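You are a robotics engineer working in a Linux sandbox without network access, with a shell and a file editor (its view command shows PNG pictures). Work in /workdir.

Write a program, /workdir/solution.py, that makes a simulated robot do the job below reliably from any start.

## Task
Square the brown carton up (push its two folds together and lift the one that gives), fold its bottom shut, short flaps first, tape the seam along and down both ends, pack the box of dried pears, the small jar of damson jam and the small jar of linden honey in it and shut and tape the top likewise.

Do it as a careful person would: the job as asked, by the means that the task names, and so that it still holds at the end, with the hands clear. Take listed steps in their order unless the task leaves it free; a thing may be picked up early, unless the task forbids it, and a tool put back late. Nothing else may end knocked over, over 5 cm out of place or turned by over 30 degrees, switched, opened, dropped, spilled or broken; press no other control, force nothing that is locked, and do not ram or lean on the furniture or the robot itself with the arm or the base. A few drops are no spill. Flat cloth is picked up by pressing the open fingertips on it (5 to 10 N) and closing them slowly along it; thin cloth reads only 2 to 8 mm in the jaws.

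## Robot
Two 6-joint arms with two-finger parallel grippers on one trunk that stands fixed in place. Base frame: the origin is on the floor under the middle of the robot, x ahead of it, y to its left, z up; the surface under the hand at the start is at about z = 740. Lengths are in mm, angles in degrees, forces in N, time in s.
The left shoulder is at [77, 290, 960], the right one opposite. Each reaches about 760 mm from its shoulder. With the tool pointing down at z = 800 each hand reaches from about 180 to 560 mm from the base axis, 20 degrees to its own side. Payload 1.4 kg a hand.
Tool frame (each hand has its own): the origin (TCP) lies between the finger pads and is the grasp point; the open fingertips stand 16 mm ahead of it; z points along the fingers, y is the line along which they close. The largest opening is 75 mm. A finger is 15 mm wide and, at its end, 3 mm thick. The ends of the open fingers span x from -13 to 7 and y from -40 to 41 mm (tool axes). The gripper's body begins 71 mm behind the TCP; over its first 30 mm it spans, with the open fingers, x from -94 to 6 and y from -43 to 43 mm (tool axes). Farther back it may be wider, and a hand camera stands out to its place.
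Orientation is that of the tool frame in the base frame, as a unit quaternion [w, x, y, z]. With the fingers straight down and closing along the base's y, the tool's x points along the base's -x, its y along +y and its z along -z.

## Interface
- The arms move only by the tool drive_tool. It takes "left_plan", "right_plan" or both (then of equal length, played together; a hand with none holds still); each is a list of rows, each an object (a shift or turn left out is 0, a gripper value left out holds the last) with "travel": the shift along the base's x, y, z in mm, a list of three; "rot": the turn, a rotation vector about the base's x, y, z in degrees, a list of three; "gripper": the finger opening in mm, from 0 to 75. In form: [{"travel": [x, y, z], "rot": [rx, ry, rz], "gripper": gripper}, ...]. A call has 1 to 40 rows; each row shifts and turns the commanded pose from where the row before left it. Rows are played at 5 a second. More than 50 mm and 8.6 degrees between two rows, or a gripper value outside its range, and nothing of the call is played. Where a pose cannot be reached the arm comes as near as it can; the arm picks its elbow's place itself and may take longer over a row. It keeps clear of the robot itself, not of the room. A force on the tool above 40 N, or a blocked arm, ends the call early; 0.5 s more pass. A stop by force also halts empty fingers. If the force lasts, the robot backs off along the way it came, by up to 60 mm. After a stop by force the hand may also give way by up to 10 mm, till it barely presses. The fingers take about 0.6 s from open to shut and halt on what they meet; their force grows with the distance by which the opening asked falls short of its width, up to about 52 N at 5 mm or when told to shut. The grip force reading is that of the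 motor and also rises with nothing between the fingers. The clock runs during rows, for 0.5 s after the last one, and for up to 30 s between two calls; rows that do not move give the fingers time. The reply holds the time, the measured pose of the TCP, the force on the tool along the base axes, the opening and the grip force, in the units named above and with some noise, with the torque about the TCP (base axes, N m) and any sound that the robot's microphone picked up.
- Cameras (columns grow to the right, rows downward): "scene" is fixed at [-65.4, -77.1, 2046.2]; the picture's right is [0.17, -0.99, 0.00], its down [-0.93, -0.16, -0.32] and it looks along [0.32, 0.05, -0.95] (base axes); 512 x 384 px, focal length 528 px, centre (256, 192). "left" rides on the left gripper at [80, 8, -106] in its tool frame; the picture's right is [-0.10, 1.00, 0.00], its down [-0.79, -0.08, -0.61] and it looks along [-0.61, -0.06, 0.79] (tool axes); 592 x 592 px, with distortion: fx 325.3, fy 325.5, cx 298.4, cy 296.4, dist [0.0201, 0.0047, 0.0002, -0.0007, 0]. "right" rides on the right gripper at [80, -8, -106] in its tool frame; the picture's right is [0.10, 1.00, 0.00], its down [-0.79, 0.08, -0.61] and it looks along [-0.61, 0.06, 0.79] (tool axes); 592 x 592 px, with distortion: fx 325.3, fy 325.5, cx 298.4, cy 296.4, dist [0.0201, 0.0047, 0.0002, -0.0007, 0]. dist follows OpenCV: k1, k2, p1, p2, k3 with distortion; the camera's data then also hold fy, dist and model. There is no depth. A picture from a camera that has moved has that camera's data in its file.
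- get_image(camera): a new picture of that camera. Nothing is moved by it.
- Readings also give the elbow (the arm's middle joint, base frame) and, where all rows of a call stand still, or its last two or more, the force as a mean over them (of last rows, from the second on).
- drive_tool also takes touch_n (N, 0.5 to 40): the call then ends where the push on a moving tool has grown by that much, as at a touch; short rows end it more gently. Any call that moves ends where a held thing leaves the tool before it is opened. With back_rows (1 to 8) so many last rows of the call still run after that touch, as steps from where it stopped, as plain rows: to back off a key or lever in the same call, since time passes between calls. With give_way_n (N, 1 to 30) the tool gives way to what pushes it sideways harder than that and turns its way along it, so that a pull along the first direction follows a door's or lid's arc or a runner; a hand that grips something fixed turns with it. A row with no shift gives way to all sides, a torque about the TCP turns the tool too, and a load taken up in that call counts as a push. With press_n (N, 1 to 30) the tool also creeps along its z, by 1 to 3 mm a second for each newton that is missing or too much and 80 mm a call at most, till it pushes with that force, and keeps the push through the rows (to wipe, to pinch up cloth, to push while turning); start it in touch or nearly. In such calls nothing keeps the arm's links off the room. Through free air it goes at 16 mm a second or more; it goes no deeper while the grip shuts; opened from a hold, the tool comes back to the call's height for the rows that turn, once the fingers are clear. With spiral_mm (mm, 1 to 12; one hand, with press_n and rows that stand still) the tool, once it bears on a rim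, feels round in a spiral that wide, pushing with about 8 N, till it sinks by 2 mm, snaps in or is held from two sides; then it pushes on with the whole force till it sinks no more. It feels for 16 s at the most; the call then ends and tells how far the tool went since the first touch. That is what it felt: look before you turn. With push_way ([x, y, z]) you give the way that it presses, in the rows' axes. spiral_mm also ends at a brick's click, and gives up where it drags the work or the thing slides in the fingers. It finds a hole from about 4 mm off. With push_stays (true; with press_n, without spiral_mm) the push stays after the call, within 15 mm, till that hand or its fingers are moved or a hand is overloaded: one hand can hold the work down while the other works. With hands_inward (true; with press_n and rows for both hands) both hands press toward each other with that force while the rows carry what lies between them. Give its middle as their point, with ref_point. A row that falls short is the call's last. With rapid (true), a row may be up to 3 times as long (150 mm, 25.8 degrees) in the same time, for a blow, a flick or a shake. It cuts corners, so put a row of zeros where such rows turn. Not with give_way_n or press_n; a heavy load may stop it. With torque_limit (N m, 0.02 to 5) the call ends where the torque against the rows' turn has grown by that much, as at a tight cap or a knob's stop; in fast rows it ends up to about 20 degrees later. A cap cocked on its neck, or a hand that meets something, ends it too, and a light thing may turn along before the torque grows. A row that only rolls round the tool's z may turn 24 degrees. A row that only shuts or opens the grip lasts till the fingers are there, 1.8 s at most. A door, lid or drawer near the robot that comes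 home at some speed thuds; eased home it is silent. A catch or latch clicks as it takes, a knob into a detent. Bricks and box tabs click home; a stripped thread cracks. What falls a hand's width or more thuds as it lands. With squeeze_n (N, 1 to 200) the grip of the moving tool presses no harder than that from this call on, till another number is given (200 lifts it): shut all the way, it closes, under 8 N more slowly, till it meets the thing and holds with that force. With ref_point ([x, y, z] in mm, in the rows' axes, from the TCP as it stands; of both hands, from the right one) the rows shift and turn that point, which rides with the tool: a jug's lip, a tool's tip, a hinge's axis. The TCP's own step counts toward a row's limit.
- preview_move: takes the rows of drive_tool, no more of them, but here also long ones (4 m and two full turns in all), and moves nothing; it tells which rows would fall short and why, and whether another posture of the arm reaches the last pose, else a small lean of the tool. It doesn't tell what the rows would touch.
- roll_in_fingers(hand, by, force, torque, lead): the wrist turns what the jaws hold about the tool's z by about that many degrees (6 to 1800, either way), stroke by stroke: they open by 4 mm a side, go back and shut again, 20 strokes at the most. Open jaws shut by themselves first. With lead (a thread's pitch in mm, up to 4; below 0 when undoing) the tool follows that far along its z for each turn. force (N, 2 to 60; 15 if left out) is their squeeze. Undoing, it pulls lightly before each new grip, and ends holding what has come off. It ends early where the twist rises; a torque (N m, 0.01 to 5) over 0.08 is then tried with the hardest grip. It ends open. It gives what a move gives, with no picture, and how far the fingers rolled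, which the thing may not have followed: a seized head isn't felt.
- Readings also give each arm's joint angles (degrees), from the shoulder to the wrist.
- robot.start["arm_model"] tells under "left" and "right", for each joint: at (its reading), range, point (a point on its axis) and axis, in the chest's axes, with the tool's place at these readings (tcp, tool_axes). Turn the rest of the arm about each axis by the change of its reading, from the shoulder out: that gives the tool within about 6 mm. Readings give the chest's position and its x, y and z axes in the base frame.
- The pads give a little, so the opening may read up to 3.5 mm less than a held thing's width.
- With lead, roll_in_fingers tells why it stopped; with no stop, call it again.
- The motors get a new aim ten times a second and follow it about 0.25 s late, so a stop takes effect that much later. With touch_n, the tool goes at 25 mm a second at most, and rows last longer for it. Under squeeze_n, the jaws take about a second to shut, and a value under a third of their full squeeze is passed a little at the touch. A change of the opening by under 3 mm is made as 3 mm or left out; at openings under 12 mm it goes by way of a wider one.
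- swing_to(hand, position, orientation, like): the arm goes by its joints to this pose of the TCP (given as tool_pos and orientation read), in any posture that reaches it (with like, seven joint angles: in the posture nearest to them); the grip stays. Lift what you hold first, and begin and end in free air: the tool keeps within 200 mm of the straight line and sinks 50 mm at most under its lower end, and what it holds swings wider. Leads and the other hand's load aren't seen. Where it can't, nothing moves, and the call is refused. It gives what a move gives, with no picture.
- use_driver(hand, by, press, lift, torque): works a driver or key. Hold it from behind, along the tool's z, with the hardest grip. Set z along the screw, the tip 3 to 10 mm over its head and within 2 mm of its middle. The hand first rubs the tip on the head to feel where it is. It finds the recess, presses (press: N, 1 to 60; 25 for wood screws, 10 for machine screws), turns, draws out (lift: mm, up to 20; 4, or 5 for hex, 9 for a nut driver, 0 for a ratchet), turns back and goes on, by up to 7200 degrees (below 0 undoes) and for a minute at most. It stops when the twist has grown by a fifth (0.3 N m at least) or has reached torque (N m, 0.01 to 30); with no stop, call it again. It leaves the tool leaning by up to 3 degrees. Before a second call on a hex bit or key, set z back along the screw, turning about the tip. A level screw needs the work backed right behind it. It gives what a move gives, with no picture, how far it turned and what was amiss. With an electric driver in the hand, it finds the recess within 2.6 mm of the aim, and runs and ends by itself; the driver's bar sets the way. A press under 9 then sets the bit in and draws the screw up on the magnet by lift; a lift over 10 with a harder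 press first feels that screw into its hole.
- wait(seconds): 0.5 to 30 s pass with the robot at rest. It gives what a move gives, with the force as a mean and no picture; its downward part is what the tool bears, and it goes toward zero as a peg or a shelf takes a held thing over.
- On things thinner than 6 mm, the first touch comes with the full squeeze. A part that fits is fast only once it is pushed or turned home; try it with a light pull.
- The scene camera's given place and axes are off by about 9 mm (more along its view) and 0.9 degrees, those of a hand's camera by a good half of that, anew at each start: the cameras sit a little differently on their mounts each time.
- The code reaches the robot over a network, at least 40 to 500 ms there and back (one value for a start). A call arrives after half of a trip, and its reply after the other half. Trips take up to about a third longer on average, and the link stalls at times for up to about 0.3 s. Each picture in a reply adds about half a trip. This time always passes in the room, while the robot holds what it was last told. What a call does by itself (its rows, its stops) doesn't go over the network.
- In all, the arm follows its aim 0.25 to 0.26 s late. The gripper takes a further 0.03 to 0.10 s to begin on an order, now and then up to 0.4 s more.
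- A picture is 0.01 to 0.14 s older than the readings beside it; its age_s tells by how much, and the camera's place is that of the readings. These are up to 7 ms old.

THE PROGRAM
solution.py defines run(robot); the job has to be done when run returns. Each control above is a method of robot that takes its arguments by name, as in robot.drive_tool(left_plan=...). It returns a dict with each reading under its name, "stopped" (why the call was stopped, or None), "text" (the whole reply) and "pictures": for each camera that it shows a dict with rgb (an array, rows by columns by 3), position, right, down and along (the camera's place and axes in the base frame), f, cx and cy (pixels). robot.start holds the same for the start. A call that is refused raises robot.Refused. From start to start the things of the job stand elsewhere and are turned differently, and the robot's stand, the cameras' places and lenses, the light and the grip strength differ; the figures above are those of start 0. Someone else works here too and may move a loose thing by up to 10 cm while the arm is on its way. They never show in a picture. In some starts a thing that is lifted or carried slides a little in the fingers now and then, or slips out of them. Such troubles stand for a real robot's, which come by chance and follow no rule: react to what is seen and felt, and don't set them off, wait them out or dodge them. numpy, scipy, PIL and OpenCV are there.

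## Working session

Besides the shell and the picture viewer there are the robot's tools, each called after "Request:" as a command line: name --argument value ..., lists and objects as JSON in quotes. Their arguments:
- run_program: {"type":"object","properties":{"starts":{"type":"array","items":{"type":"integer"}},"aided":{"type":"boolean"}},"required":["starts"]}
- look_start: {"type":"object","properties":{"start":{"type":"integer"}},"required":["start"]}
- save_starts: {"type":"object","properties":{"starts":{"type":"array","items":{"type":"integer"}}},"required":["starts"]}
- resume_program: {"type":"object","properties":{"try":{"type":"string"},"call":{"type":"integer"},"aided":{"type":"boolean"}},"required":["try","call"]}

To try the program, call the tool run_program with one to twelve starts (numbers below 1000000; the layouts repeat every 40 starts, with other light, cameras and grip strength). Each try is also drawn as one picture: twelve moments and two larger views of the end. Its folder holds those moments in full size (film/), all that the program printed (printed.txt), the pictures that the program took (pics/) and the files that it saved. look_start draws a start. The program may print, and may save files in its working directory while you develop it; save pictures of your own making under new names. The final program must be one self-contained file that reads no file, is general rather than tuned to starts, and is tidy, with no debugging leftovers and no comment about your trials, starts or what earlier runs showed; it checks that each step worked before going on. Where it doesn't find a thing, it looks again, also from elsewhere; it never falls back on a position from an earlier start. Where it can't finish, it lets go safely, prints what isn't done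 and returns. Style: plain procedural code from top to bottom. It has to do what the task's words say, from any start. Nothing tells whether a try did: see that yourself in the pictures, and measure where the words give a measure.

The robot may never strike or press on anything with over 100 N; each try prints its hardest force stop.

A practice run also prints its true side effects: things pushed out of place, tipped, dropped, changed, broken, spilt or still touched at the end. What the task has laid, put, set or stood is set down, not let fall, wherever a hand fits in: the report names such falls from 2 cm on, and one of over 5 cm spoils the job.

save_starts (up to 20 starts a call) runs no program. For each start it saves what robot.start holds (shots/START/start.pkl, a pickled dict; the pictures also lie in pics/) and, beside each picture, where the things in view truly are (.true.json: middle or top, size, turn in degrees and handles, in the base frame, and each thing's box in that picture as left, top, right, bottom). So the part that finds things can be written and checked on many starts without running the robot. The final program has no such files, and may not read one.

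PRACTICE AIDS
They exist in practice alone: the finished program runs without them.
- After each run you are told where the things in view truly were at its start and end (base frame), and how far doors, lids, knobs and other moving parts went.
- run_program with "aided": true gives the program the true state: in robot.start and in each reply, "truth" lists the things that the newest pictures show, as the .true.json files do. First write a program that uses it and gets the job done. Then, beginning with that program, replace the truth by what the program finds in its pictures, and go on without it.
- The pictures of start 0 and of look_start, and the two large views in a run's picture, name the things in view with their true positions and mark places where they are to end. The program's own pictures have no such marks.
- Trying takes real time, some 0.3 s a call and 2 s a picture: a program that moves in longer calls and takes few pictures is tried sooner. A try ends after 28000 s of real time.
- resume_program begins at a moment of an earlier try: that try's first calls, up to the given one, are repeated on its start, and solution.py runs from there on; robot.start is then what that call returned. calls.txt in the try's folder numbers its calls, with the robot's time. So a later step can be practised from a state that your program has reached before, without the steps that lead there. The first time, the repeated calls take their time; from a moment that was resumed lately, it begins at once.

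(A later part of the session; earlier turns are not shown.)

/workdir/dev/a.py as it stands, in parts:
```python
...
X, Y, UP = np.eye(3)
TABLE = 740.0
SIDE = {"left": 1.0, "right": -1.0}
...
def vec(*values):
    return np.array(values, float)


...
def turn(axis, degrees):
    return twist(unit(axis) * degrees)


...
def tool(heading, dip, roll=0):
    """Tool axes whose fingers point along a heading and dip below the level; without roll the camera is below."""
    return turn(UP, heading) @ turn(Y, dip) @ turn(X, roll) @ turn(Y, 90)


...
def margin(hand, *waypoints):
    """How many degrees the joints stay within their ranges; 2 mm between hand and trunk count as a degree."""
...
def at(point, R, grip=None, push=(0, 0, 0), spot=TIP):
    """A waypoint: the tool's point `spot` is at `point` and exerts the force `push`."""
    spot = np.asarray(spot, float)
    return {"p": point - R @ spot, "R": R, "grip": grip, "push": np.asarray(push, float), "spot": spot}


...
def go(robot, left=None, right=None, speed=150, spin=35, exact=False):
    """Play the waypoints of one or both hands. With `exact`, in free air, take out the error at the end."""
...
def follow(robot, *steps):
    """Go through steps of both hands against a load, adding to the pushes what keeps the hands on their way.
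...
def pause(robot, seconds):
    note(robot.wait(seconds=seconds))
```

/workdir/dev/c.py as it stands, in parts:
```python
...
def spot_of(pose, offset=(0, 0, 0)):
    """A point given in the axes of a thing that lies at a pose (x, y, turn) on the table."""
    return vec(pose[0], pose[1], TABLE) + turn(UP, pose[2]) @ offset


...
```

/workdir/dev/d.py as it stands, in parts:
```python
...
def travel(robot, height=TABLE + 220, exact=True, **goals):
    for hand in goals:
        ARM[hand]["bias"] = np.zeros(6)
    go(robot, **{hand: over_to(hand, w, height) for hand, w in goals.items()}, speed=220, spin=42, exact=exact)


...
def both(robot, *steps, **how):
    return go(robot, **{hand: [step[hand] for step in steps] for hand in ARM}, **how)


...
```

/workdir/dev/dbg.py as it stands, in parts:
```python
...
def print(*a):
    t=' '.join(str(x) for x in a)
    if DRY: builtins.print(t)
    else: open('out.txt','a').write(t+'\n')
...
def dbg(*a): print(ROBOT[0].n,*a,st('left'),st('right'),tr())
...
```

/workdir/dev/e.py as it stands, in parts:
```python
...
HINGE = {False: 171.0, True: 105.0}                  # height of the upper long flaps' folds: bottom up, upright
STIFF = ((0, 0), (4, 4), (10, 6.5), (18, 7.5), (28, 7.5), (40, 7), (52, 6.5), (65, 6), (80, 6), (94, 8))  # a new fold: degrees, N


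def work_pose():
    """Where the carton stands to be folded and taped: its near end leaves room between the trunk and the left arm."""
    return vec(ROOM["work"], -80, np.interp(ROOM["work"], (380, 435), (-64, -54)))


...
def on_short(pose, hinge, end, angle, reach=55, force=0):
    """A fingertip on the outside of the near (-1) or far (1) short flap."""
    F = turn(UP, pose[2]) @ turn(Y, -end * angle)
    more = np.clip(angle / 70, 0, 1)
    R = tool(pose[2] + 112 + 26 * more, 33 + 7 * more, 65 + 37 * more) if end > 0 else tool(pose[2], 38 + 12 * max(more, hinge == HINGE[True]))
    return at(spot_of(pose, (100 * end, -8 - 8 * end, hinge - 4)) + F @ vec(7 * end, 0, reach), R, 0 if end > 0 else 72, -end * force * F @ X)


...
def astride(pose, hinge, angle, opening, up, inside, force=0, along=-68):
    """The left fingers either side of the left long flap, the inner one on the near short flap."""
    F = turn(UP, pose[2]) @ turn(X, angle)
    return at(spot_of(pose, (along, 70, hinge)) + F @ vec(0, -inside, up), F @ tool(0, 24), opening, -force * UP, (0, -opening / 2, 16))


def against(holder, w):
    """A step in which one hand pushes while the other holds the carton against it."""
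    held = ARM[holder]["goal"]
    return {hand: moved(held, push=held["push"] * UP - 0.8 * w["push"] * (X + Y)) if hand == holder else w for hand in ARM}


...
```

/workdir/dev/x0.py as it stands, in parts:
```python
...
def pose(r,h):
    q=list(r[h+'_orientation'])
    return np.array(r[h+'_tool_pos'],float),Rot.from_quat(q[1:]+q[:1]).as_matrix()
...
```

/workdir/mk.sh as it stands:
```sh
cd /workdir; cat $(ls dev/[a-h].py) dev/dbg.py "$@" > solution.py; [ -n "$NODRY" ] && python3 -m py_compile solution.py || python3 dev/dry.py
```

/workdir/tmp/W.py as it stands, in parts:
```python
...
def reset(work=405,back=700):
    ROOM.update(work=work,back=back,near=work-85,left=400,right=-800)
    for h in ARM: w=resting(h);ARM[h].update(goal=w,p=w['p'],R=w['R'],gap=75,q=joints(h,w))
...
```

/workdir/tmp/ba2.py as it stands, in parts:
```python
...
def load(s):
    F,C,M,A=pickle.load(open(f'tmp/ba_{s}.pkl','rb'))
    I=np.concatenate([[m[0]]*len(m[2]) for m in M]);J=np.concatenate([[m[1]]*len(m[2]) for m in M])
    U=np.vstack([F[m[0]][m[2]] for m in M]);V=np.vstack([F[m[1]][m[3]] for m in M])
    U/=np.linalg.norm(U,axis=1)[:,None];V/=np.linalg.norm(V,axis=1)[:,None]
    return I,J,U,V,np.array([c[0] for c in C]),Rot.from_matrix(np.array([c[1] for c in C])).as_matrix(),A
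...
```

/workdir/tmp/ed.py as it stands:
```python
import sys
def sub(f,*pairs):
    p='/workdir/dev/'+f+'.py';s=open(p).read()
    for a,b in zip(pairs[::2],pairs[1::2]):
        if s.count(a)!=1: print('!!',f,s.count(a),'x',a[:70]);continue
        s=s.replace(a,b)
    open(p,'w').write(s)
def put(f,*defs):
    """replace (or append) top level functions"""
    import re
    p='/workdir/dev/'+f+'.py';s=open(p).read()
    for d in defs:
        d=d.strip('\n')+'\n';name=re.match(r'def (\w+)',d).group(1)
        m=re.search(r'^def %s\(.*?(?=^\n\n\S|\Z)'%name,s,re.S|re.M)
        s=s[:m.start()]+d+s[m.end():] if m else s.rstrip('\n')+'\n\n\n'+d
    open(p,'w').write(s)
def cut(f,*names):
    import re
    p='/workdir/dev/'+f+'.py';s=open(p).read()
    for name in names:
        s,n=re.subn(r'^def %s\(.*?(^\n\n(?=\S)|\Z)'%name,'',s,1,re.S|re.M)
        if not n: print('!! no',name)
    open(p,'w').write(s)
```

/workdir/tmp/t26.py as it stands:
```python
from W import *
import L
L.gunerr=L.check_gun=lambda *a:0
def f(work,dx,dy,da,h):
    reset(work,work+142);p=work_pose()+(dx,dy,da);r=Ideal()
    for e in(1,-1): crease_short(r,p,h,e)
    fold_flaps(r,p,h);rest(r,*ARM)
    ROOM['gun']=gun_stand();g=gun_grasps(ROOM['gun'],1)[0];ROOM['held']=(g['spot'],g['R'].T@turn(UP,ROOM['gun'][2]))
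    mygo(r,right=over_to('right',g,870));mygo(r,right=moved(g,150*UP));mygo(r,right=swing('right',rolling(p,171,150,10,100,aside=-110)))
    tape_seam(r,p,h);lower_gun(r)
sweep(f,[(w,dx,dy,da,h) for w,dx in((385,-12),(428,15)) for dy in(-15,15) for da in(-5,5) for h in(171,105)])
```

```bash
cd /workdir && cat dev/c.py dev/b.py
```

```text
# ---------------------------------------------------------------- finding things

BOARD = 3.7
LID = [drum(22.5, 60, 72)]
PEARS = [block((-50, 50), (-22.5, 22.5), (0, 60))]
GOODS = {"box of dried pears": ("green", PEARS), "jar of damson jam": ("red", LID), "jar of linden honey": ("yellow", LID)}
GUN = [block((-153, -23), (-29, -7), (14, 44)), drum(38, 53, 54) + vec(38, 7.5, 0)]  # its red handle and hub
ROOM = {"white": {}, "clear": TABLE + 130}


def ramp(value, low, high):
    return np.clip((value - low) / (high - low), 0, 1)


def hues(view):
    """For each pixel: red against green, green against blue, and brightness, as logarithms."""
    level = np.log(cv2.GaussianBlur(np.float32(view["rgb"]), (0, 0), 0.8) + 8)
    return np.dstack([level[..., 0] - level[..., 1], level[..., 1] - level[..., 2], level[..., 1]])


def sample(view, image, points):
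    """An image's values at the pixels of some points, and which of these the view shows."""
    spots, depth = pixels(view, points)
    rows, columns = view["open"].shape
    c, r = np.int32(spots[..., 0].clip(0, columns - 1) + 0.5), np.int32(spots[..., 1].clip(0, rows - 1) + 0.5)
    return image[r, c], view["open"][r, c] & (depth > 30) & (c % (columns - 1) > 0) & (r % (rows - 1) > 0)


def table_grid(z):
    x, y = np.mgrid[140:800:4.0, -800:560:4.0]
    return np.dstack([x, y, np.full_like(x, z)])


def balance(views):
    """Note the hue that the bare table has in each camera."""
    for camera in {view["camera"] for view in views}:
        samples = [sample(view, hues(view), table_grid(TABLE)[55:110, 80:280]) for view in views if view["camera"] == camera]
        seen = np.vstack([values[shown & (values[..., 2] < 5.5)] for values, shown in samples])
        seen = seen[np.argsort(seen[:, 0] + seen[:, 1])]
        ROOM["white"][camera] = np.median(seen[len(seen) // 8:len(seen) * 3 // 8], axis=0)


def tint(view, colour):
    """How surely each pixel has a colour, from 0 to 1."""
    a, b, light = np.moveaxis(hues(view) - ROOM["white"][view["camera"]], 2, 0)
    if colour == "card":
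        return ramp(a + b, 0.14, 0.28) * ramp(a, 0.03, 0.09) * ramp(a - b, 0.35, 0.2)
    if colour == "tape":
        return ramp(a + b, 0.65, 0.85) * ramp(a, 0.2, 0.3) * ramp(a - b, 0.3, 0.1)
    if colour == "green":
        return ramp(b - a, 0.15, 0.3) * ramp(-a - 0.15 * b, -0.02, 0.03)
    if colour == "red":
        return ramp(a - b, 0.15, 0.45)
    if colour == "yellow":
        return ramp(b - 2 * a, 0.1, 0.25) * ramp(b, 0.2, 0.4) * ramp(a + 0.15 * b, -0.02, 0.03)
    return ramp(np.hypot(a, b), 0.22, 0.14) * ramp(light, -1.0, -0.7)


def plan_view(views, colour, z):
    """A map of the level z: above 0 where the views agree that it has the colour, below 0 where they deny it."""
    grid, votes, count = table_grid(z), 0, 0.5
    for view in views:
        values, shown = sample(view, tint(view, colour), grid)
        votes, count = votes + shown * (2 * values - 1), count + shown
    return np.float32(votes / count)


def on_table(solids, pose):
    return placed(solids, vec(pose[0], pose[1], TABLE), turn(UP, pose[2]))


def spot_of(pose, offset=(0, 0, 0)):
    """A point given in the axes of a thing that lies at a pose (x, y, turn) on the table."""
    return vec(pose[0], pose[1], TABLE) + turn(UP, pose[2]) @ offset


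def search(views, colour, solids, turns, allowed):
    """The rough pose on the table where these solids of a colour fit best; `allowed` picks among places."""
    votes = plan_view(views, colour, TABLE + max(solid[:, 2].max() for solid in solids) - 4)
    grid, best = table_grid(TABLE), []
    for angle in turns:
        stamp = np.zeros((121, 121), np.float32)
        for solid in placed(solids, 0, turn(UP, angle)):
            cv2.fillConvexPoly(stamp, cv2.convexHull(np.int32(solid[:, 1::-1] * 4 + 960)), 1, shift=4)
        ring = cv2.dilate(stamp, np.ones((15, 15))) - cv2.dilate(stamp, np.ones((7, 7)))
        score = cv2.filter2D(votes, -1, stamp / stamp.sum()) - cv2.filter2D(votes.clip(0), -1, ring / ring.sum())
        score[~allowed(grid)] = -9
        best.append((score.max(), *grid.reshape(-1, 3)[score.argmax(), :2], angle))
    return vec(*max(best)[1:])


def fit(views, colour, shape, guess, steps):
    """Vary a shape's numbers until its outline covers a colour best; gives them and the share of it with that colour."""
    x, crops = vec(*guess), []
    reach = (np.vstack(shape(x))[:, None] + block((-50, 50), (-50, 50), (-10, 30))).reshape(-1, 3)
    for view in views:
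        c, r, width, height = cv2.boundingRect(outline(view, [reach]))
        if width > 10 and height > 10:
            sure, shown = (np.float32(image[r:r + height, c:c + width]) for image in (tint(view, colour), view["open"]))
            around = cv2.blur(sure * shown, (25, 25)) / (cv2.blur(shown, (25, 25)) + 1e-3)
            crops.append((view, (c, r), np.dstack([(sure - 0.15 - 0.7 * around) * shown, sure * shown, shown])))

    def cover(x):
        solids, total = shape(x), np.zeros(3)
        for view, corner, layers in crops:
            mask = outline(view, solids, corner, layers.shape[:2])
            total += np.array(cv2.mean(layers, mask)[:3]) * cv2.countNonZero(mask)
        return total

    ways = np.diag(steps)[np.flatnonzero(steps)]
    for scale in (1.5, -1, 0.5):
        simplex = scale * np.eye(len(ways) + 1, len(ways), -1)
        x = x + minimize(lambda y: -cover(x + y @ ways)[0], simplex[0], method="Nelder-Mead",
                         options={"initial_simplex": simplex, "xatol": 0.05, "fatol": np.inf, "maxfev": 400}).x @ ways
    best = cover(x)
    return x, best[1] / (best[2] + 30)


def carton_solids(corner=90, upper=(0, 0, 0, 0), lower=(0, 0, 0, 0)):
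    """The carton's walls and flaps round its middle, x along the seam and z through the tube.

    `corner` is the angle between the walls; the flaps' angles go round from the long one at -y."""
    lean = 70 * turn(UP, corner) @ X
    corners, solids = [-100 * X - lean, 100 * X - lean, 100 * X + lean, -100 * X + lean], []
    for i in range(4):
        a, b, half = corners[i], corners[(i + 1) % 4], (50.5, 46.5)[i % 2]
        along = unit(b - a)
        out = vec(along[1], -along[0], 0)
        solids.append(a + block((0, length(b - a)), (0, BOARD), (-half, half)) @ [along, out, UP])
        for end, angle in ((UP, np.radians(upper[i])), (-UP, np.radians(lower[i]))):
            axes = [along, out * np.cos(angle) + end * np.sin(angle), end * np.cos(angle) - out * np.sin(angle)]
            solids.append(a + half * end + block((2, length(b - a) - 2), (0, BOARD), (0, 70)) @ axes)
    return solids


def lying_solids(corner):
    """The open tube on a long wall, round the middle of that wall's underside."""
    R = turn(X, 90)
    return placed(carton_solids(corner), R @ turn(UP, corner) @ X * 70 + BOARD * UP, R)


FLAT = placed(lying_solids(2), -70 * X, np.eye(3))


def near(point, distance):
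    return lambda grid: np.hypot(grid[..., 0] - point[0], grid[..., 1] - point[1]) < distance


def inside_table(points, rim):
    x, y = points[..., 0], points[..., 1]
    return (x > ROOM["near"] + rim) & (y > ROOM["right"] + rim) & (y < ROOM["left"] - rim)


def against_table(view):
    """The view without the pixels that look past the table at the floor, which may be as brown as the card."""
    sights = np.dstack([(np.indices(view["open"].shape[::-1]).T - view["centre"]) / view["f"], view["open"] * 0 + 1]) @ view["axes"].T
    ends = view["place"] + sights * (TABLE - view["place"][2]) / sights[..., 2:].clip(-9, -0.05)
    return dict(view, open=view["open"] & (inside_table(ends, 4) | (sights[..., 2] > -0.4)))


def find_flat(views):
    """The pose of the flat carton; its x leads from the end with the short wall on top to that with the long one."""
    views = [against_table(view) for view in views]
    guess = search(views, "card", FLAT, range(0, 180, 5), lambda grid: inside_table(grid, 30))
    pose, share = fit(views, "card", lambda x: on_table(FLAT, x), guess, (6, 6, 2))
    if share < 0.8:
        return None
    slits = []
    for end in (-1, 1):
        strip = block(30 * end + np.arange(-12, 13), np.r_[-110:-55:4, 58:112:4], (11,))
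        light = [sample(view, hues(view)[..., 2], on_table([strip], pose)[0].reshape(25, -1, 3)) for view in views]
        slits.append(np.hstack([(values - values.mean(0))[:, shown.all(0)] for values, shown in light] + [np.zeros((25, 1))]).mean(1).min())
    return vec(pose[0], pose[1], wrap(pose[2] + (0 if slits[0] < slits[1] else 180)))


def find_gun(views):
    guess = search(views, "red", GUN, range(0, 360, 6), lambda grid: inside_table(grid, 40))
    pose, share = fit(views, "red", lambda x: on_table(GUN, x), guess, (5, 5, 3))
    return vec(pose[0], pose[1], wrap(pose[2])) if share > 0.6 else None


def find_good(views, name, allowed=None):
    """The pose of one of the things to be packed, anywhere on the table unless `allowed` says where."""
    colour, solids = GOODS[name]

    def anywhere(grid):
        on_gun = near(spot_of(ROOM["gun"], 30 * X), 80)(grid) | near(spot_of(ROOM["gun"], -90 * X), 80)(grid)
        return inside_table(grid, 0) & ~on_gun & (allowed(grid) if allowed else True)

    turns = range(0, 180, 10) if solids is PEARS else (0,)
    guess = search(views, colour, solids, turns, anywhere)
    pose, share = fit(views, colour, lambda x: on_table(solids, x), guess, (5, 5, 5 if solids is PEARS else 0))
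    return pose if share > 0.5 else None


def find_edges(views, points):
    """Note the table's near and side edges, and how far ahead the foot of what stands at its back begins."""
    bare, grid = plan_view(views, "table", TABLE) > 0, table_grid(TABLE)
    first = max([0, *np.flatnonzero(bare[:70, 75:275].mean(1) < 0.12) + 1])
    ROOM["near"] = grid[first, 0, 0]
    beyond = grid[0, bare[first:].sum(0) < 8, 1]
    ROOM["left"], ROOM["right"] = min([*beyond[beyond > 250], 500.0]), max([*beyond[beyond < -450], -800.0])
    x, y, z = points.T
    tall = (x > 480) & (np.abs(y + 100) < 400) & (z > TABLE + 90) & (z < TABLE + 280)
    ROOM["back"] = np.percentile((x - 0.65 * (z - TABLE))[tall], 10) if tall.sum() > 10 else 700.0


def find_lying(views, guess, corner):
    """The pose of the tube that lies on a long wall, and the angle between its walls."""
    views = [against_table(view) for view in views]
    fits = [fit(views, "card", lambda x: on_table(lying_solids(x[3]), x), (*guess, start), (8, 8, 3, 6)) for start in corner]
    x, share = max(fits, key=lambda found: found[1])
    return (x[:3], x[3]) if share > 0.8 else None


def standing_solids(flaps, upright, corner=90):
    """The carton on its shut bottom, or bottom up on the edges of its open top flaps."""
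    return placed(carton_solids(corner, flaps, (90 * upright,) * 4), (54.2 if upright else 120.5) * UP, np.eye(3))


def find_standing(views, guess, flaps, upright):
    """The pose of the standing carton, the angle between its walls, and the angles of its upper flaps."""
    def shape(x):
        return on_table(standing_solids(x[4:].clip(-40, 90), upright, x[3]), x)

    views, shear = [against_table(view) for view in views], 0 if upright else 4
    x, share = fit(views, "card", shape, (*guess, 90, *flaps), (12, 12, 5, shear, 0, 0, 0, 0))
    x, share = fit(views, "card", shape, x, (0, 0, 0, 0, 10, 10, 10, 10))
    x, share = fit(views, "card", shape, x, (3, 3, 2, shear, 0, 0, 0, 0))
    return (x[:3], x[3], x[4:]) if share > 0.8 else None


def find_held_gun(view, gun):
    """The foot and the axes of the gun in the right hand's axes, from a guess of them; None if it is not there."""
    arm = ARM["right"]

    def held(x):
        R = twist(vec(0, *x[3:]))
        return x[:3] + R @ gun[0], R @ gun[1]

    x, share = fit([view], "red", lambda x: placed(placed(GUN, *held(x)), arm["p"], arm["R"]), np.zeros(5), (4, 1, 4, 3, 1))
    return held(x) if share > 0.8 else None


# ---------------------------------------------------------------- cameras

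def arm_solids(hand, own):
    """The arm's parts as convex solids; to its own camera, only those ahead of it."""
    arm = ARM[hand]
    solids = placed(gripper_solids(arm["gap"]) + ([] if own else [MOTOR, BOOM]), arm["p"], arm["R"])
    if not own:
        points, cube = links(hand, arm["q"])[0] + arm["shift"], block((-40, 40), (-40, 40), (-40, 40))
        solids += [np.vstack([points[i] + cube, points[i + 1] + cube]) for i in (1, 2, 3)]
    return solids


def pixels(view, points):
    """Columns, rows and depths of points in a view."""
    local = (points - view["place"]) @ view["axes"]
    depth = local[..., 2]
    return view["centre"] + view["f"] * local[..., :2] / np.maximum(depth, 10)[..., None], depth


def outline(view, solids, corner=(0, 0), size=None):
    """The pixels that convex solids cover in a view, or in a part of it."""
    mask = np.zeros(size or view["rgb"].shape[:2], np.uint8)
    for solid in solids:
        spots, depth = pixels(view, solid)
        if depth.max() > 10:
            cv2.fillConvexPoly(mask, cv2.convexHull(np.int32((spots - corner) * 16)), 1, shift=4)
    return mask


def camera_pose(shot):
    """Where a hand's camera truly was, given its place by the readings and the arm's state then."""
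    hand, motors = shot["camera"], shot["motors"]
    p0, R0 = pose_for(hand, motors)
    p, R = true_pose(hand, motors + shot["bend"] + ARM[hand]["zero"])
    mount = ARM[hand]["mount"]
    return p + R @ (R0.T @ (shot["told"][0] - p0) + mount[:3]), R @ twist(mount[3:]) @ R0.T @ shot["told"][1]


def aim_view(view):
    """Set a view's true pose, and the pixels in it that the arms do not hide."""
    view["place"], view["axes"] = camera_pose(view) if view["camera"] in ARM else view["told"]
    hidden = outline(view, [solid for hand in ARM for solid in arm_solids(hand, hand == view["camera"])])
    view["open"] = (cv2.dilate(hidden, np.ones((13, 13), np.uint8)) == 0) & view["rgb"].any(axis=2)


def take(robot, camera):
    """A picture, freed of distortion, with its camera's data."""
    picture = robot.get_image(camera=camera)["pictures"][camera]
    f, centre, rgb = picture["f"], vec(picture["cx"], picture["cy"]), np.ascontiguousarray(picture["rgb"])
    if "dist" in picture:
        lens, plain = (vec((f, 0, centre[0]), (0, fy, centre[1]), (0, 0, 1)) for fy in (picture["fy"], f))
        rgb = cv2.undistort(rgb, lens, vec(*picture["dist"]), None, plain)
    axes = Rotation.from_matrix(np.column_stack([picture[k] for k in ("right", "down", "along")])).as_matrix()
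    view = {"camera": camera, "rgb": rgb, "f": f, "centre": centre, "told": (vec(*picture["position"]), axes)}
    if camera in ARM:
        arm = ARM[camera]
        view.update(motors=arm["motors"], bend=arm["q"] - arm["motors"] - arm["zero"])
    aim_view(view)
    return view


def matches(views):
    """Pairs of sight lines, in their cameras' axes, that show the same detail in two views."""
    sift, found, pairs = cv2.SIFT_create(1500, contrastThreshold=0.02), [], []
    for view in views:
        mask = cv2.erode(np.uint8(view["open"]), np.ones((25, 25), np.uint8))
        keys, traits = sift.detectAndCompute(cv2.cvtColor(view["rgb"], cv2.COLOR_RGB2GRAY), mask)
        spots = (vec(*[key.pt for key in keys]).reshape(-1, 2) - view["centre"]) / view["f"]
        found.append((spots, np.sqrt(traits / traits.sum(1, keepdims=True)) if keys else None))
    for i, j in itertools.combinations(range(len(views)), 2):
        if min(len(found[i][0]), len(found[j][0])) < 12:
            continue
        apart = 1 - found[i][1] @ found[j][1].T
        best, two = apart.argmin(1), np.partition(apart, 1, axis=1)
        good = (two[:, 0] < 0.56 * two[:, 1]) & (apart.argmin(0)[best] == np.arange(len(best)))
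        u, v = found[i][0][good], found[j][0][best[good]]
        agree = cv2.findEssentialMat(u, v, np.eye(3), cv2.RANSAC, 0.999, 0.003)[1] if len(u) >= 12 else None
        if agree is not None and np.count_nonzero(agree) >= 12:
            kept = np.flatnonzero(agree)
            pairs += [(i, j, unit([*u[k], 1]), unit([*v[k], 1])) for k in kept[::1 + len(kept) // 60]]
    return [np.array(column) for column in zip(*pairs)]


def set_errors(errors):
    """Put in each arm's joint zeros, shift and camera mount; a hand that points down ahead reads nearly true."""
    ahead = vec(-10, 20, 85, 75, 90, -10)
    for hand, own in zip(ARM, errors.reshape(2, 15)):
        ARM[hand].update(zero=own[:6], mount=own[9:])
        ARM[hand]["shift"] = own[6:9] + pose_for(hand, ahead)[0] - pose_for(hand, ahead + give(hand, ahead)[0])[0]


def calibrate(views, pairs, touches=()):
    """Find the arms' errors that make paired sight lines meet, and put touching fingertips on the table.

    Gives the points where the lines meet, or None if they do not."""
    if not pairs or len(pairs[0]) < 200:
        return None
    first, second, u0, v0 = pairs
    usual = np.tile([0.2, 0.2, 0.2, 3, 3, 3, 2.5, 2.5, 2.5, 3.5, 3.5, 3.5, 0.35, 0.35, 0.35], 2)

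    def lines(x):
        set_errors(x * usual)
        places, axes = (np.array(column) for column in zip(*map(camera_pose, views)))
        u, v = np.einsum("nij,nj->ni", axes[first], u0), np.einsum("nij,nj->ni", axes[second], v0)
        base, normal = places[second] - places[first], np.cross(u, v)
        miss = 325 * (normal * base).sum(1) / np.sqrt((np.cross(base, u) ** 2 + np.cross(base, v) ** 2).sum(1))
        spread = (normal ** 2).sum(1)
        return miss, spread, places[first] + u * ((np.cross(base, v) * normal).sum(1) / spread)[:, None]

    def costs(x, blur):
        miss = lines(x)[0] / blur
        tips = [true_pose(hand, q + ARM[hand]["zero"]) for hand, q in touches]
        heights = [(p + R @ TIP)[2] - TABLE for p, R in tips]
        return np.r_[np.sign(miss) * np.sqrt(np.log1p(miss ** 2) * 600 / len(miss)), 1.5 * np.array(heights), x]

    x = np.zeros(30)
    for blur in (10, 3, 1):
        x = least_squares(costs, x, args=(blur,), max_nfev=12).x
    miss, spread, points = lines(x)
    return points[(np.abs(miss) < 1) & (spread > 0.04)] if np.median(np.abs(miss)) < 0.7 else None
```

```bash
cd /workdir && sed -n '/^def on_short/,/^ROLLER/p' runs/072_start4/solution.py; grep -n "" runs/072_start4/out.txt | sed -n '/MARK y5/,/MARK y6/p' | cut -c1-200; cat tmp/L.py tmp/top.py
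```

```text
def on_short(pose, hinge, end, angle, reach=55, force=0):
    """A fingertip on the outside of the near (-1) or far (1) short flap."""
    F = turn(UP, pose[2]) @ turn(Y, -end * angle)
    more = np.clip(angle / 70, 0, 1)
    R = tool(pose[2] + 112 + 26 * more, 33 + 7 * more, 65 + 37 * more) if end > 0 else tool(pose[2], 38 + 12 * max(more, hinge == HINGE[True]))
    return at(spot_of(pose, (100 * end, 0, hinge - 4)) + F @ vec(7 * end, 0, reach), R, 0 if end > 0 else 72, -end * force * F @ X)


def on_long(pose, hinge, side, angle, reach=54, force=0, along=-35):
    """A fingertip on the outside of the left (1) or right (-1) long flap."""
    F = turn(UP, pose[2]) @ turn(X, side * angle)
    R = tool(pose[2] - 25, 36, -15) if side > 0 else tool(pose[2] + 90, 82 - max(angle, 0) / 5, 90)
    return at(spot_of(pose, (along, 70 * side, hinge)) + F @ vec(0, 8 * side, reach), R, 0, -side * force * F @ Y)


def astride(pose, hinge, angle, opening, up, inside, force=0, along=-68):
    """The left fingers either side of the left long flap, the inner one on the near short flap."""
    F = turn(UP, pose[2]) @ turn(X, angle)
    return at(spot_of(pose, (along, 70, hinge)) + F @ vec(0, -inside, up), F @ tool(0, 24), opening, -force * UP, (0, -opening / 2, 16))


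def against(holder, w):
    """A step in which one hand pushes while the other holds the carton against it."""
    held = ARM[holder]["goal"]
    return {hand: moved(held, push=held["push"] * UP - 0.8 * w["push"] * (X + Y)) if hand == holder else w for hand in ARM}


def fold_flaps(robot, pose, hinge):
    """Fold both short flaps in, bend the left long flap over their edges to keep them down, and shut both long flaps."""
    def shorts(*how):
        return {"left": on_short(pose, hinge, -1, *how), "right": on_short(pose, hinge, 1, *how)}

    travel(robot, TABLE + hinge + 100, **shorts(-20, 58))
    both(robot, *[shorts(angle, 55, force) for angle, force in ((-3, 0), (20, 0), (45, 3), (80, 4), (110, 4))], speed=40)
    dbg('shorts')
    pause(robot, 3)
    both(robot, shorts(97, 48, 3), speed=40)
    go(robot, left=[on_short(pose, hinge, -1, 60), on_short(pose, hinge, -1, 25, 85), astride(pose, hinge, 0, 50, 90, 14)], speed=80)
    go(robot, left=astride(pose, hinge, 0, 50, 50, 14), speed=60, exact=True)
    dbg('above')
    go(robot, left=[astride(pose, hinge, *step) for step in ((10, 50, 25, 13), (12, 50, -2, 14, 3), (25, 30, 2, 10, 3),
                                                           (35, 10, 4, 4, 3), (42, 0, 7, 0, 3), (40, 0, 8, 0, 5))], speed=30, spin=12)
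    dbg('rolled')
    go(robot, right=[on_short(pose, hinge, 1, 70, 48), on_short(pose, hinge, 1, 10, 70)], speed=60)
    travel(robot, TABLE + hinge + 100, right=on_long(pose, hinge, -1, -20))
    dbg('beside')
    follow(robot, *[against("left", on_long(pose, hinge, -1, angle, 56, force)) for angle, force in STIFF])
    go(robot, left=astride(pose, hinge, 46, 0, 8, 0, 4), right=[on_long(pose, hinge, -1, *step) for step in ((50,), (15,), (15, 52, 0, 30))], speed=50)
    follow(robot, *[against("left", on_long(pose, hinge, -1, *step, 30)) for step in ((35, 52, 0), (55, 50, 3), (75, 48, 5), (95, 46, 9))])
    go(robot, left=[astride(pose, hinge, *step) for step in ((30, 0, 9, 0), (26, 35, 12, 8), (26, 35, 30, 10), (26, 35, 88, 6))]
       + [on_long(pose, hinge, 1, 0, reach, 0, -50) for reach in (88, 52)], speed=60, spin=15)
    dbg('out')
    follow(robot, *[against("right", on_long(pose, hinge, 1, angle, 52, force, -50))
                    for angle, force in ((22, 0), (32, 2), (45, 4), (60, 5), (76, 5), (91, 7))])
    pause(robot, 6)
    go(robot, **{hand: [on_long(pose, hinge, s, angle, 48, 0, -10 - 40 * s) for angle in (85, 55, 20)] for hand, s in SIDE.items()}, speed=45)


# ---------------------------------------------------------------- taping

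ROLLER = vec(141.5, -50.5, 29)                       # the gun's roller, in the axes of the lying gun
29:MARK y5 call 510 t=1024 C[471, -42, 793] y-58 t90 lt28 rt28 lw87
30:514 shorts L e0,1,2 F0,-1,5 g72 R e1,-2,0 F-1,-1,5 g0 C[471, -42, 793] y-58 t90 lt107 rt105 lw87
31:518 above L e0,-1,1 F0,-1,2 g50 R e1,0,-1 F-1,1,1 g0 C[471, -42, 792] y-58 t90 lt61 rt91 lw87
32:519 rolled L e-1,-1,-1 F2,0,1 g3 R e1,-1,0 F0,1,0 g0 C[470, -41, 792] y-57 t90 ft38 lt88 rt90 lw87
33:523 beside L e0,0,-2 F1,0,2 g2 R e-2,-1,-2 F-2,-1,0 g0 C[470, -41, 792] y-57 t90 ft38 lt88 rt82 lw87
34:537 out L e6,-6,19 F0,0,4 g0 R e-5,-9,-15 F0,0,2 g0 C[473, 3, 792] y-39 t90 ft8 lt81 rt60 lw88
35:seen [434.6 -42.3 -39.5] 90 [  2.5 118.4   9.  123.1] true [436. -45. -40.] 92.33437880141669 [ 1.3 60.   8.5 80.9] True
36:MARK y6 call 550 t=1115 C[480, 12, 792] y-40 t90 ft8 lt80 rt60 lw88
# load dev modules for offline work:  from L import *
import os,glob,pickle,json,sys,time
for _f in 'abcdefgh':
    if os.path.exists(f'/workdir/dev/{_f}.py'): exec(compile(open(f'/workdir/dev/{_f}.py').read(),f'/workdir/dev/{_f}.py','exec'))
np.set_printoptions(precision=1,suppress=True,linewidth=170)
def shots(run):
    S=pickle.load(open(glob.glob(f'/workdir/runs/{run}')[0]+'/shots.pkl','rb'))
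    for d in S:
        d['rgb']=cv2.imdecode(d.pop('png'),1);h,w=d['rgb'].shape[:2];d['open']=np.unpackbits(d['openp'])[:h*w].reshape(h,w)>0;d['maps']={}
    return S
def draw(view,solids,col=(0,255,0),im=None):
    im=view['rgb'][:,:,::-1].copy() if im is None else im
    for s in solids:
        p,d=pixels(view,s)
        if d.min()>10: cv2.polylines(im,[cv2.convexHull(np.int32(p*16))],True,col,1,cv2.LINE_AA,4)
    return im
def grid(ims,cols,scale=1,out='/workdir/tmp/m.png'):
    ims=[cv2.resize(i if i.ndim==3 else cv2.cvtColor(i,8),None,fx=scale,fy=scale,interpolation=cv2.INTER_AREA if scale<1 else cv2.INTER_CUBIC) for i in ims]
    h=max(i.shape[0] for i in ims);w=max(i.shape[1] for i in ims)
    ims=[np.pad(i,((0,h-i.shape[0]),(0,w-i.shape[1]),(0,0))) for i in ims];ims+=[ims[0]*0]*(-len(ims)%cols)
    cv2.imwrite(out,np.vstack([np.hstack(ims[i:i+cols]) for i in range(0,len(ims),cols)]))
def text(im,t): im=np.ascontiguousarray(im);cv2.putText(im,str(t),(4,22),0,0.7,(0,255,255),2);return im
def surveyed(run):
    S=shots(run);ARM.update(S[min(13,len(S)-1)]['arm']);V=S[:12]
    for v in V: v['place'],v['axes']=camera_pose(v)
    return V,S[11]['truth']
def layout(s):
    T={}
    for c in('scene','left','right'):
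        for t in json.load(open(f'/workdir/shots/{s}/pics/000_{c}.true.json'))['things']: T[t['name'].replace('brown carton ','')]=t
    return T
def surveyed(run,k=16):
    S=shots(run);ARM.update(S[min(k,len(S)-1)]['arm']);V=S[:16]
    L=pickle.load(open(glob.glob(f'/workdir/runs/{run}')[0]+'/log.pkl','rb'));ARM.update(L[-1][3])
    for v in V: v['place'],v['axes']=camera_pose(v)
    balance(V);return V,S
def room(run):
    f=sorted(glob.glob(f'/workdir/runs/{run}/mark_*'),key=os.path.getmtime)[-1];g,kw,n=pickle.load(open(f,'rb'));ROOM.update(g['ROOM']);ARM.update(g['ARM']);return kw
def true_standing(T):
    a,b=vec(*T['brown carton']['centre']),vec(*T['back wall']['centre']);c=(a+b)/2;up=c[2]<830;k='top' if up else 'bottom'
    yaw=wrap(T['brown carton']['yaw']+70,180)-70;W=turn(UP,yaw)
    fl=[0]*4
    for n in('front','right','back','left'):
        t=T.get(f'{n} {k} flap')
        if t:
            s,m,_=W.T@(vec(*t['centre'])-c);i=(2 if m>0 else 0) if n in('front','back') else (1 if s>0 else 3);fl[i]=t['now']
    return vec(c[0],c[1],yaw),(bearing(b-a)-yaw)%180,vec(*fl),up
# top.py run call call ... : plan + side drawings of logged hands and true carton
from L import *
run=sorted(glob.glob(f'/workdir/runs/{sys.argv[1]}*'))[0];LOG=pickle.load(open(run+'/log.pkl','rb'));T={};ims=[[],[],[]]
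for n,name,r,A in LOG:
    for t in r.get('truth',[]): T[t['name'].replace('brown carton ','')]=t
    if str(n) in sys.argv[2:]:
        ARM.update(A);note(r);p,c,f,up=true_standing(T);print(n,p,round(c),f,where('left'),where('right'))
        if not ims[0]: W=turn(UP,p[2]);C=spot_of(p,(0,0,110 if up else 180))
        for k,ax in enumerate((np.column_stack([W[:,0],-W[:,1],-UP]),np.column_stack([W[:,0],-UP,W[:,1]]),np.column_stack([-W[:,1],-UP,W[:,0]]))):
            v={'rgb':np.full((280,440,3),255,np.uint8),'place':C-ax[:,2]*1e4,'axes':ax,'f':1.1e4,'centre':vec(220,140)}
            im=draw(v,on_table(standing_solids(f,up,c),p),(0,120,200))
            for h,col in(('left',(200,0,0)),('right',(0,0,200))): im=draw(v,placed(gripper_solids(ARM[h]['gap'])+[MOTOR,BOOM],ARM[h]['p'],ARM[h]['R']),col,im)
            ims[k].append(text(im,n))
grid(sum(ims,[]),len(ims[0]))
```

```bash
cd /workdir/tmp && cat > t27.py <<'E'
from W import *
def ast(pose,hinge,angle,up,dip,along=-75):
    F = turn(UP, pose[2]) @ turn(X, angle)
    return at(spot_of(pose, (along, 70, hinge)) + F @ vec(0, 2, up), F @ tool(0, dip), 0)
for h in(105,171):
  for work in(385,405,428):
    reset(work,work+142);p=work_pose()
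    for ang,up in((42,8),(57,8),(64,25),(70,25),(70,44),(78,44)):
        print(h,work,ang,up,[round(margin('left',ast(p,h,ang,up,d))) for d in(-20,-10,0,10,24,35,45,60)])
E
python3 t27.py
```

```text
105 385 42 8 [-48, -34, -19, -3, 21, 31, 38, 51]
105 385 57 8 [-43, -32, -22, -12, 5, 18, 19, 25]
105 385 64 25 [-40, -31, -24, -16, -1, 6, 6, 11]
105 385 70 25 [-37, -31, -26, -20, -8, 2, 1, 3]
105 385 70 44 [-37, -32, -27, -20, -7, -6, -6, -3]
105 385 78 44 [-33, -31, -30, -26, -16, -7, -7, -7]
105 405 42 8 [-45, -32, -17, -2, 22, 34, 42, 56]
105 405 57 8 [-40, -30, -20, -10, 8, 23, 25, 31]
105 405 64 25 [-37, -29, -22, -13, 2, 12, 12, 18]
105 405 70 25 [-34, -29, -24, -17, -4, 8, 8, 12]
105 405 70 44 [-35, -30, -24, -17, -3, 1, 0, 5]
105 405 78 44 [-31, -29, -27, -23, -13, -3, -3, 2]
105 428 42 8 [-42, -29, -15, 0, 24, 37, 46, 55]
105 428 57 8 [-37, -28, -18, -7, 11, 27, 32, 39]
105 428 64 25 [-34, -27, -19, -10, 6, 19, 20, 26]
105 428 70 25 [-31, -26, -21, -14, -1, 12, 17, 22]
105 428 70 44 [-32, -27, -21, -13, 1, 8, 9, 15]
105 428 78 44 [-28, -26, -23, -19, -8, 3, 7, 12]
171 385 42 8 [-39, -20, -1, 17, 28, 35, 44, 59]
171 385 57 8 [-33, -18, -5, 8, 24, 30, 37, 45]
171 385 64 25 [-29, -17, -6, 4, 20, 28, 34, 37]
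171 385 70 25 [-25, -16, -9, -1, 12, 21, 23, 28]
171 385 70 44 [-25, -16, -8, 1, 14, 21, 25, 29]
171 385 78 44 [-20, -16, -12, -7, 2, 7, 9, 12]
171 405 42 8 [-36, -19, 0, 18, 30, 38, 47, 57]
171 405 57 8 [-30, -17, -4, 9, 27, 33, 41, 43]
171 405 64 25 [-26, -15, -5, 6, 22, 31, 36, 36]
171 405 70 25 [-22, -14, -7, 1, 14, 23, 26, 31]
171 405 70 44 [-22, -14, -6, 2, 16, 23, 26, 29]
171 405 78 44 [-18, -14, -10, -5, 5, 9, 10, 14]
171 428 42 8 [-33, -16, 1, 19, 33, 42, 51, 55]
171 428 57 8 [-27, -15, -2, 10, 29, 37, 46, 41]
171 428 64 25 [-23, -13, -3, 7, 23, 36, 40, 34]
171 428 70 25 [-20, -12, -5, 3, 16, 28, 30, 29]
171 428 70 44 [-19, -12, -4, 5, 18, 26, 29, 27]
171 428 78 44 [-15, -12, -8, -2, 8, 14, 15, 20]
```

```bash
cd /workdir/tmp && cat > t28.py <<'E'
from L import *
for r in('061','065','069','071','072'):
    run=sorted(glob.glob(f'/workdir/runs/{r}*'))[0];LOG=pickle.load(open(run+'/log.pkl','rb'));T={};o=[];last=None
    for n,name,rr,A in LOG:
        for t in rr.get('truth',[]): T[t['name'].replace('brown carton ','')]=t
        v=T.get('left wall',{}).get('now')
        if v and (last is None or abs(v-last)>0.35): o.append('%d:%.1f'%(n,v));last=v
    print(r,*o)
E
python3 t28.py; cut -c1-170 ../runs/065_start4/out.txt | tail -32
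```

```text
061 206:85.2 212:85.6 221:87.3 241:87.7 242:92.6 243:87.2 245:87.8
065 219:85.6 221:87.3
069 299:87.3
071 343:87.2
072 384:87.2 528:87.8 531:88.2
resumed 061_start4/mark_u4.pkl
221 shorts L e-1,2,3 F1,0,5 g72 R e4,-3,3 F-1,-1,8 g0 C[367, -110, 861] y-54 t90 lb110 rb107 lw87
226 above L e0,0,1 F-2,-1,2 g50 R e1,0,-1 F-4,2,1 g0 C[367, -110, 862] y-54 t90 lb64 rb95 lw87
227 rolled L e0,0,-1 F0,0,2 g4 R e1,-1,-1 F-3,1,1 g0 C[367, -112, 861] y-53 t90 Kb39 lb92 rb95 lw87
230 beside L e-1,0,-1 F-1,1,4 g4 R e0,-1,1 F-2,-2,-1 g0 C[366, -112, 861] y-53 t90 Kb39 lb92 rb90 lw87
231 f [0.1 0.1 0.1] [-0.1  0.1  0.2] L e-1,-1,-1 F0,1,3 g4 R e1,-1,-2 F-3,-2,-1 g0 C[366, -112, 861] y-53 t90 Kb39 lb92 rb90 lw87
232 f [0.3 0.2 0.3] [-0.7 -0.1  0.2] L e-2,-2,-1 F2,1,3 g4 R e5,3,-1 F-4,-4,-2 g0 C[367, -112, 862] y-53 t90 Kb39 fb5 lb92 rb90 lw87
233 f [0.5 0.3 0.4] [-1.3 -0.4  0.3] L e-2,-1,-1 F1,2,4 g4 R e6,3,-1 F-7,-6,-2 g0 C[368, -112, 862] y-52 t90 Kb39 fb10 lb92 rb89 lw87
234 f [0.6 0.4 0.4] [-1.6 -0.3  0.4] L e-1,-1,-1 F4,2,3 g4 R e3,-1,-1 F-3,-5,3 g0 C[370, -112, 862] y-52 t90 Kb39 fb13 lb92 rb89 lw87
235 f [0.7 0.4 0.5] [-1.6 -0.1  0.4] L e-1,-1,-1 F4,3,3 g4 R e1,-2,0 F-2,-6,6 g0 C[371, -112, 862] y-51 t90 Kb39 fb20 lb92 rb89 lw87
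236 f [0.8 0.5 0.6] [-1.7  0.2  0.4] L e-1,0,-1 F1,1,4 g4 R e1,-3,0 F-2,-5,7 g0 C[371, -112, 862] y-51 t90 Kb39 fb32 lb92 rb89 lw87
237 f [0.9 0.5 0.7] [-1.8  0.3  0.6] L e-1,0,-1 F2,2,3 g4 R e1,-2,-2 F0,-4,7 g0 C[371, -112, 862] y-51 t90 Kb39 fb46 lb92 rb89 lw87
238 f [1.  0.4 0.9] [-2.   0.5  0.7] L e-1,0,-2 F0,1,2 g4 R e2,-2,-1 F3,-2,7 g0 C[371, -112, 862] y-51 t90 Kb39 fb59 lb92 rb89 lw87
240 f [ 0.1 -0.2  0.2] [-0.  0.  0.] L e-1,2,-2 F0,0,6 g4 R e0,0,0 F0,-1,1 g0 C[370, -112, 862] y-51 t90 Kb45 fb28 lb93 rb88 lw87
241 f [ 0.2 -0.4  0.3] [0. 0. 0.] L e-1,2,-2 F1,1,5 g4 R e-1,0,0 F2,-2,4 g0 C[371, -112, 862] y-51 t90 Kb46 fb44 lb93 rb88 lw87
242 f [ 0.2 -0.7  0.6] [-0.1 -0.1 -0.2] L e-1,3,-2 F2,3,4 g4 R e2,1,2 F1,-1,6 g0 C[372, -112, 861] y-51 t90 Kb46 fb64 lb93 rb88 lw87
243 f [ 0.4 -0.8  0.8] [-0.4 -0.1  0.3] L e-2,1,-3 F0,1,6 g4 R e3,0,-5 F4,1,10 g0 C[370, -113, 861] y-51 t90 Kb46 fb90 lb93 rb89 lw87
244 out L e-2,1,-1 F0,0,0 g0 R e2,0,-5 F3,2,8 g0 C[369, -114, 861] y-51 t90 Kb24 fb90 lb90 rb90 ft3 lw87
245 f [-0.1  0.1  0. ] [-0.2 -0.   0.4] L e1,-1,0 F5,0,1 g0 R e2,0,-4 F3,1,8 g0 C[369, -114, 861] y-51 t90 Kb24 fb90 lb90 rb90 ft3 lw87
246 f [-0.   0.   0.4] [-0.4 -0.1  0.8] L e0,0,-4 F5,0,2 g0 R e2,0,-4 F2,1,6 g0 C[369, -114, 861] y-51 t90 Kb29 fb90 lb90 rb90 ft3 lw87
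247 f [-0.3 -0.1  0.6] [-0.7 -0.1  1.2] L e3,2,-2 F7,2,3 g0 R e2,1,-4 F1,0,6 g0 C[369, -114, 861] y-51 t90 Kb38 fb90 lb90 rb90 ft3 lw87
248 f [-0.9 -0.4  0.4] [-0.8 -0.2  1.6] L e6,3,2 F6,3,6 g0 R e2,0,-5 F1,-2,7 g0 C[369, -114, 861] y-51 t90 Kb50 fb90 lb90 rb90 ft3 lw87
249 f [-2.  -0.3 -0.5] [-1.  -0.1  2. ] L e11,-1,9 F3,2,8 g0 R e2,0,-4 F1,0,8 g0 C[368, -115, 861] y-51 t90 Kb60 fb90 lb90 rb90 ft3 lw87
250 f [-1.3  0.1 -0.6] [-1.1 -0.1  2.5] L e-7,-4,1 F1,0,10 g0 R e1,0,-4 F4,1,5 g0 C[368, -115, 861] y-51 t90 Kb90 fb90 lb90 rb90 ft3 lw87
seen [431.6 -69.  -49.7] 86 [54.4 94.4 54.8 91.2] true [428.5 -70.5 -51. ] 87.46923439005187 [52.9 88.6 52.  88.7] False
MARK w call 257 t=526 C[371, -113, 861] y-51 t90 Kb52 fb52 lb88 rb88 lw87
END call 257 t=526 cpu=1
```

```bash
cd /workdir/tmp && cat > e1.py <<'E'
from ed import *
put('e','''
def on_long(pose, hinge, side, angle, force=0, reach=None):
    """A fingertip on the outside of the left (1) or right (-1) long flap."""
    F = turn(UP, pose[2]) @ turn(X, side * angle)
    R = tool(pose[2] - 30, 56, -20) if side > 0 else tool(pose[2] + 90, 82 - max(angle, 0) / 5, 90)
    tip = vec(0, 8 * side, reach or np.interp(angle, (50, 90), (55, 47)))
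    return at(spot_of(pose, (-20 - 30 * side, 70 * side, hinge)) + F @ tip, R, 0, -side * force * F @ Y)
''','''
def fold_flaps(robot, pose, hinge):
    """Fold both short flaps in, bend the left long flap over their edges to keep them down, and shut both long flaps."""
    def shorts(*how):
        return {"left": on_short(pose, hinge, -1, *how), "right": on_short(pose, hinge, 1, *how)}

    travel(robot, TABLE + hinge + 100, **shorts(-20, 58))
    both(robot, *[shorts(angle, 55, force) for angle, force in ((-3, 0), (20, 0), (45, 3), (80, 4), (110, 4))], speed=40)
    dbg('shorts')
    pause(robot, 3)
    both(robot, shorts(97, 48, 3), speed=40)
    go(robot, left=[on_short(pose, hinge, -1, 60), on_short(pose, hinge, -1, 25, 85), astride(pose, hinge, 0, 50, 90, 14)], speed=80)
    go(robot, left=astride(pose, hinge, 0, 50, 50, 14), speed=60, exact=True)
    go(robot, left=[astride(pose, hinge, *step) for step in ((10, 50, 25, 13), (12, 50, -2, 14, 3), (25, 30, 2, 10, 3),
                                                           (35, 10, 4, 4, 3), (42, 0, 7, 0, 3), (48, 0, 8, 0, 5))], speed=30, spin=12)
    dbg('rolled')
    pause(robot, 3)
    # A taped bottom holds the carton askew, so that the right flap gets past the short ones only once they lie flat.
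    for shut in (shut_left, shut_right) if hinge == HINGE[True] else (shut_right, shut_left):
        shut(robot, pose, hinge)
    pause(robot, 6)
    go(robot, **{hand: [on_long(pose, hinge, s, angle) for angle in (85, 55, 20)] for hand, s in SIDE.items()}, speed=45)
''')
sub('e','def fold_flaps(','''def shut_left(robot, pose, hinge):
    """Let go of the left long flap and push it shut, while the right hand holds the carton down."""
    go(robot, left=[astride(pose, hinge, *step) for step in ((30, 0, 9, 0), (26, 35, 12, 8), (26, 35, 30, 10), (26, 35, 88, 6))]
       + [on_long(pose, hinge, 1, 0, 0, 88), on_long(pose, hinge, 1, 0)], speed=60, spin=15)
    dbg('out')
    print(follow(robot, *[against("right", on_long(pose, hinge, 1, angle, force)) for angle, force in BENT]))
    dbg('left shut')


def shut_right(robot, pose, hinge):
    """Let go of the far short flap and push the right long flap shut, while the left hand holds the carton."""
    go(robot, right=[on_short(pose, hinge, 1, 70, 48), on_short(pose, hinge, 1, 10, 70)], speed=60)
    travel(robot, TABLE + hinge + 100, right=on_long(pose, hinge, -1, -20))
    dbg('beside')
    print(follow(robot, *[against("left", on_long(pose, hinge, -1, angle, force)) for angle, force in STIFF]))
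    dbg('right shut')


def fold_flaps(''','''# a new fold: degrees, N
''','''# a new fold: degrees, N
BENT = ((22, 0), (32, 2), (45, 4), (60, 5), (76, 5), (91, 7), (91, 14))                                           # one bent before
''')
E
python3 e1.py; python3 t26.py
```

```text
0.0
0.0
0.0
0.0
0.0
0.0
0.0
0.0
0.0
0.0
0.0
0.0
0.0
0.0
0.0
0.0
0.0
0.0
0.0
0.0
0.0
0.0
0.0
0.0
0.0
0.0
0.0
0.0
0.0
0.0
0.0
0.0
crease_short:70 [ 19  16 191 202 173]
crease_short:71 [ 27  21 191 203 140]
crease_short:73 [ 27  22 198 214 142]
crease_short:75 [ 27  27 253 254 159]
crease_short:77 [ 27  27 267 282 178]
fold_flaps:131 [ 20  24 208 238 109]
fold_flaps:132 [ 23  29  75 111  81]
fold_flaps:135 [ 35  31  78 115  83]
fold_flaps:136 [ 34  31  87 127  86]
fold_flaps:137 [ 34  31 123 198  86]
fold_flaps:138 [ 12  31 115 159  86]
shut_right:119 [ 22  26  84 112  90]
shut_right:120 [ 22   8  34  76 140]
shut_right:122 [ 22  17  13  41 175] hh(385, -12, 15, 5, 105)
shut_left:110 [-45  19  15  56  86] L(428, 15, -15, -5, 171) hh(385, -12, 15, 5, 171)
shut_left:113 [-25  19  22  44  86] L(428, 15, -15, -5, 171) hh(385, -12, 15, 5, 171)
fold_flaps:146 [-13  19  20  42 175] L(428, 15, -15, -5, 171) hh(385, -12, 15, 5, 171)
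- [  0  19  50  76 156] L(428, 15, -15, -5, 171)
tape_seam:76 [ 24  24 188 229 228]
tape_seam:77 [ 38  24 192 230 193]
tape_seam:79 [ 40  22 171 199  98]
roll:72 [ 21  -7  56   9 102] R(385, -12, -15, 5, 105) arm(428, 15, -15, -5, 171)
tape_seam:82 [ 14  23  62  82 132]
tape_seam:86 [ 21  -7  96  -1 132] R(385, -12, -15, 5, 105) arm(428, 15, 15, -5, 171)
tape_seam:88 [  7  23  88   9 132] arm(428, 15, 15, -5, 171)
tape_seam:89 [  7  16  89  32 172]
lower_gun:94 [  7  19 249 294 172]
lay_gun:21 [  7  28 353 367 167]
lay_gun:22 [  7  29 372 367 156]
let_go:235 [  7  29 373 368 156]
let_go:237 [  7  29 364 367 167]
```

```bash
cd /workdir/tmp && sed -i 's/^L.gunerr=/L.print=L.gunerr=/' t26.py && cat > e1.py <<'E'
from ed import *
sub('e','tool(pose[2] - 30, 56, -20)','tool(pose[2] - 28, 54 if hinge == HINGE[True] else 38, -20)','(-20 - 30 * side, 70 * side, hinge)','(-14 - 38 * side, 70 * side, hinge)')
E
python3 e1.py; python3 t26.py | grep -E "shut|fold"
```

```text
fold_flaps:131 [ 20  24 208 238 109]
fold_flaps:132 [ 23  29  75 111  81]
fold_flaps:135 [ 35  31  78 115  83]
fold_flaps:136 [ 34  31  87 127  86]
fold_flaps:137 [ 34  31 123 198  86]
fold_flaps:138 [ 12  31 115 159  86]
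shut_right:119 [ 22  26  87 117  90]
shut_right:120 [ 22   8  47  90 140]
shut_right:122 [ 22  17  31  56 176]
shut_left:110 [ 9 22 20 66 86] hh(385, -12, -15, 5, 171)
shut_left:113 [22 22 53 82 86]
fold_flaps:146 [ 26  21  38  59 176]
```

```bash
cd /workdir && sed -i 's/(-14 - 38 \* side, 70/(-11 - 41 * side, 70/' dev/e.py && M=u4 ./mk.sh dev/x.py && M=y5 ./mk.sh dev/x.py
```

```text
dry left [  8. -14.  76. -58.  42. -50.] [ 46.  24. 148.  78. 101.  46.] t=65
dry right [-6. -3. 75. 26. 34. 14.] [ 16.  39. 110.  82.  83.  70.] t=65
dry left [ 16.  -4.  66. -70.  52. -50.] [ 45.  34. 150.  82.  94.  21.] t=64
dry right [-8.  1. 88.  5. 35. 17.] [ 24.  39. 126.  80.  84.  74.] t=64
```

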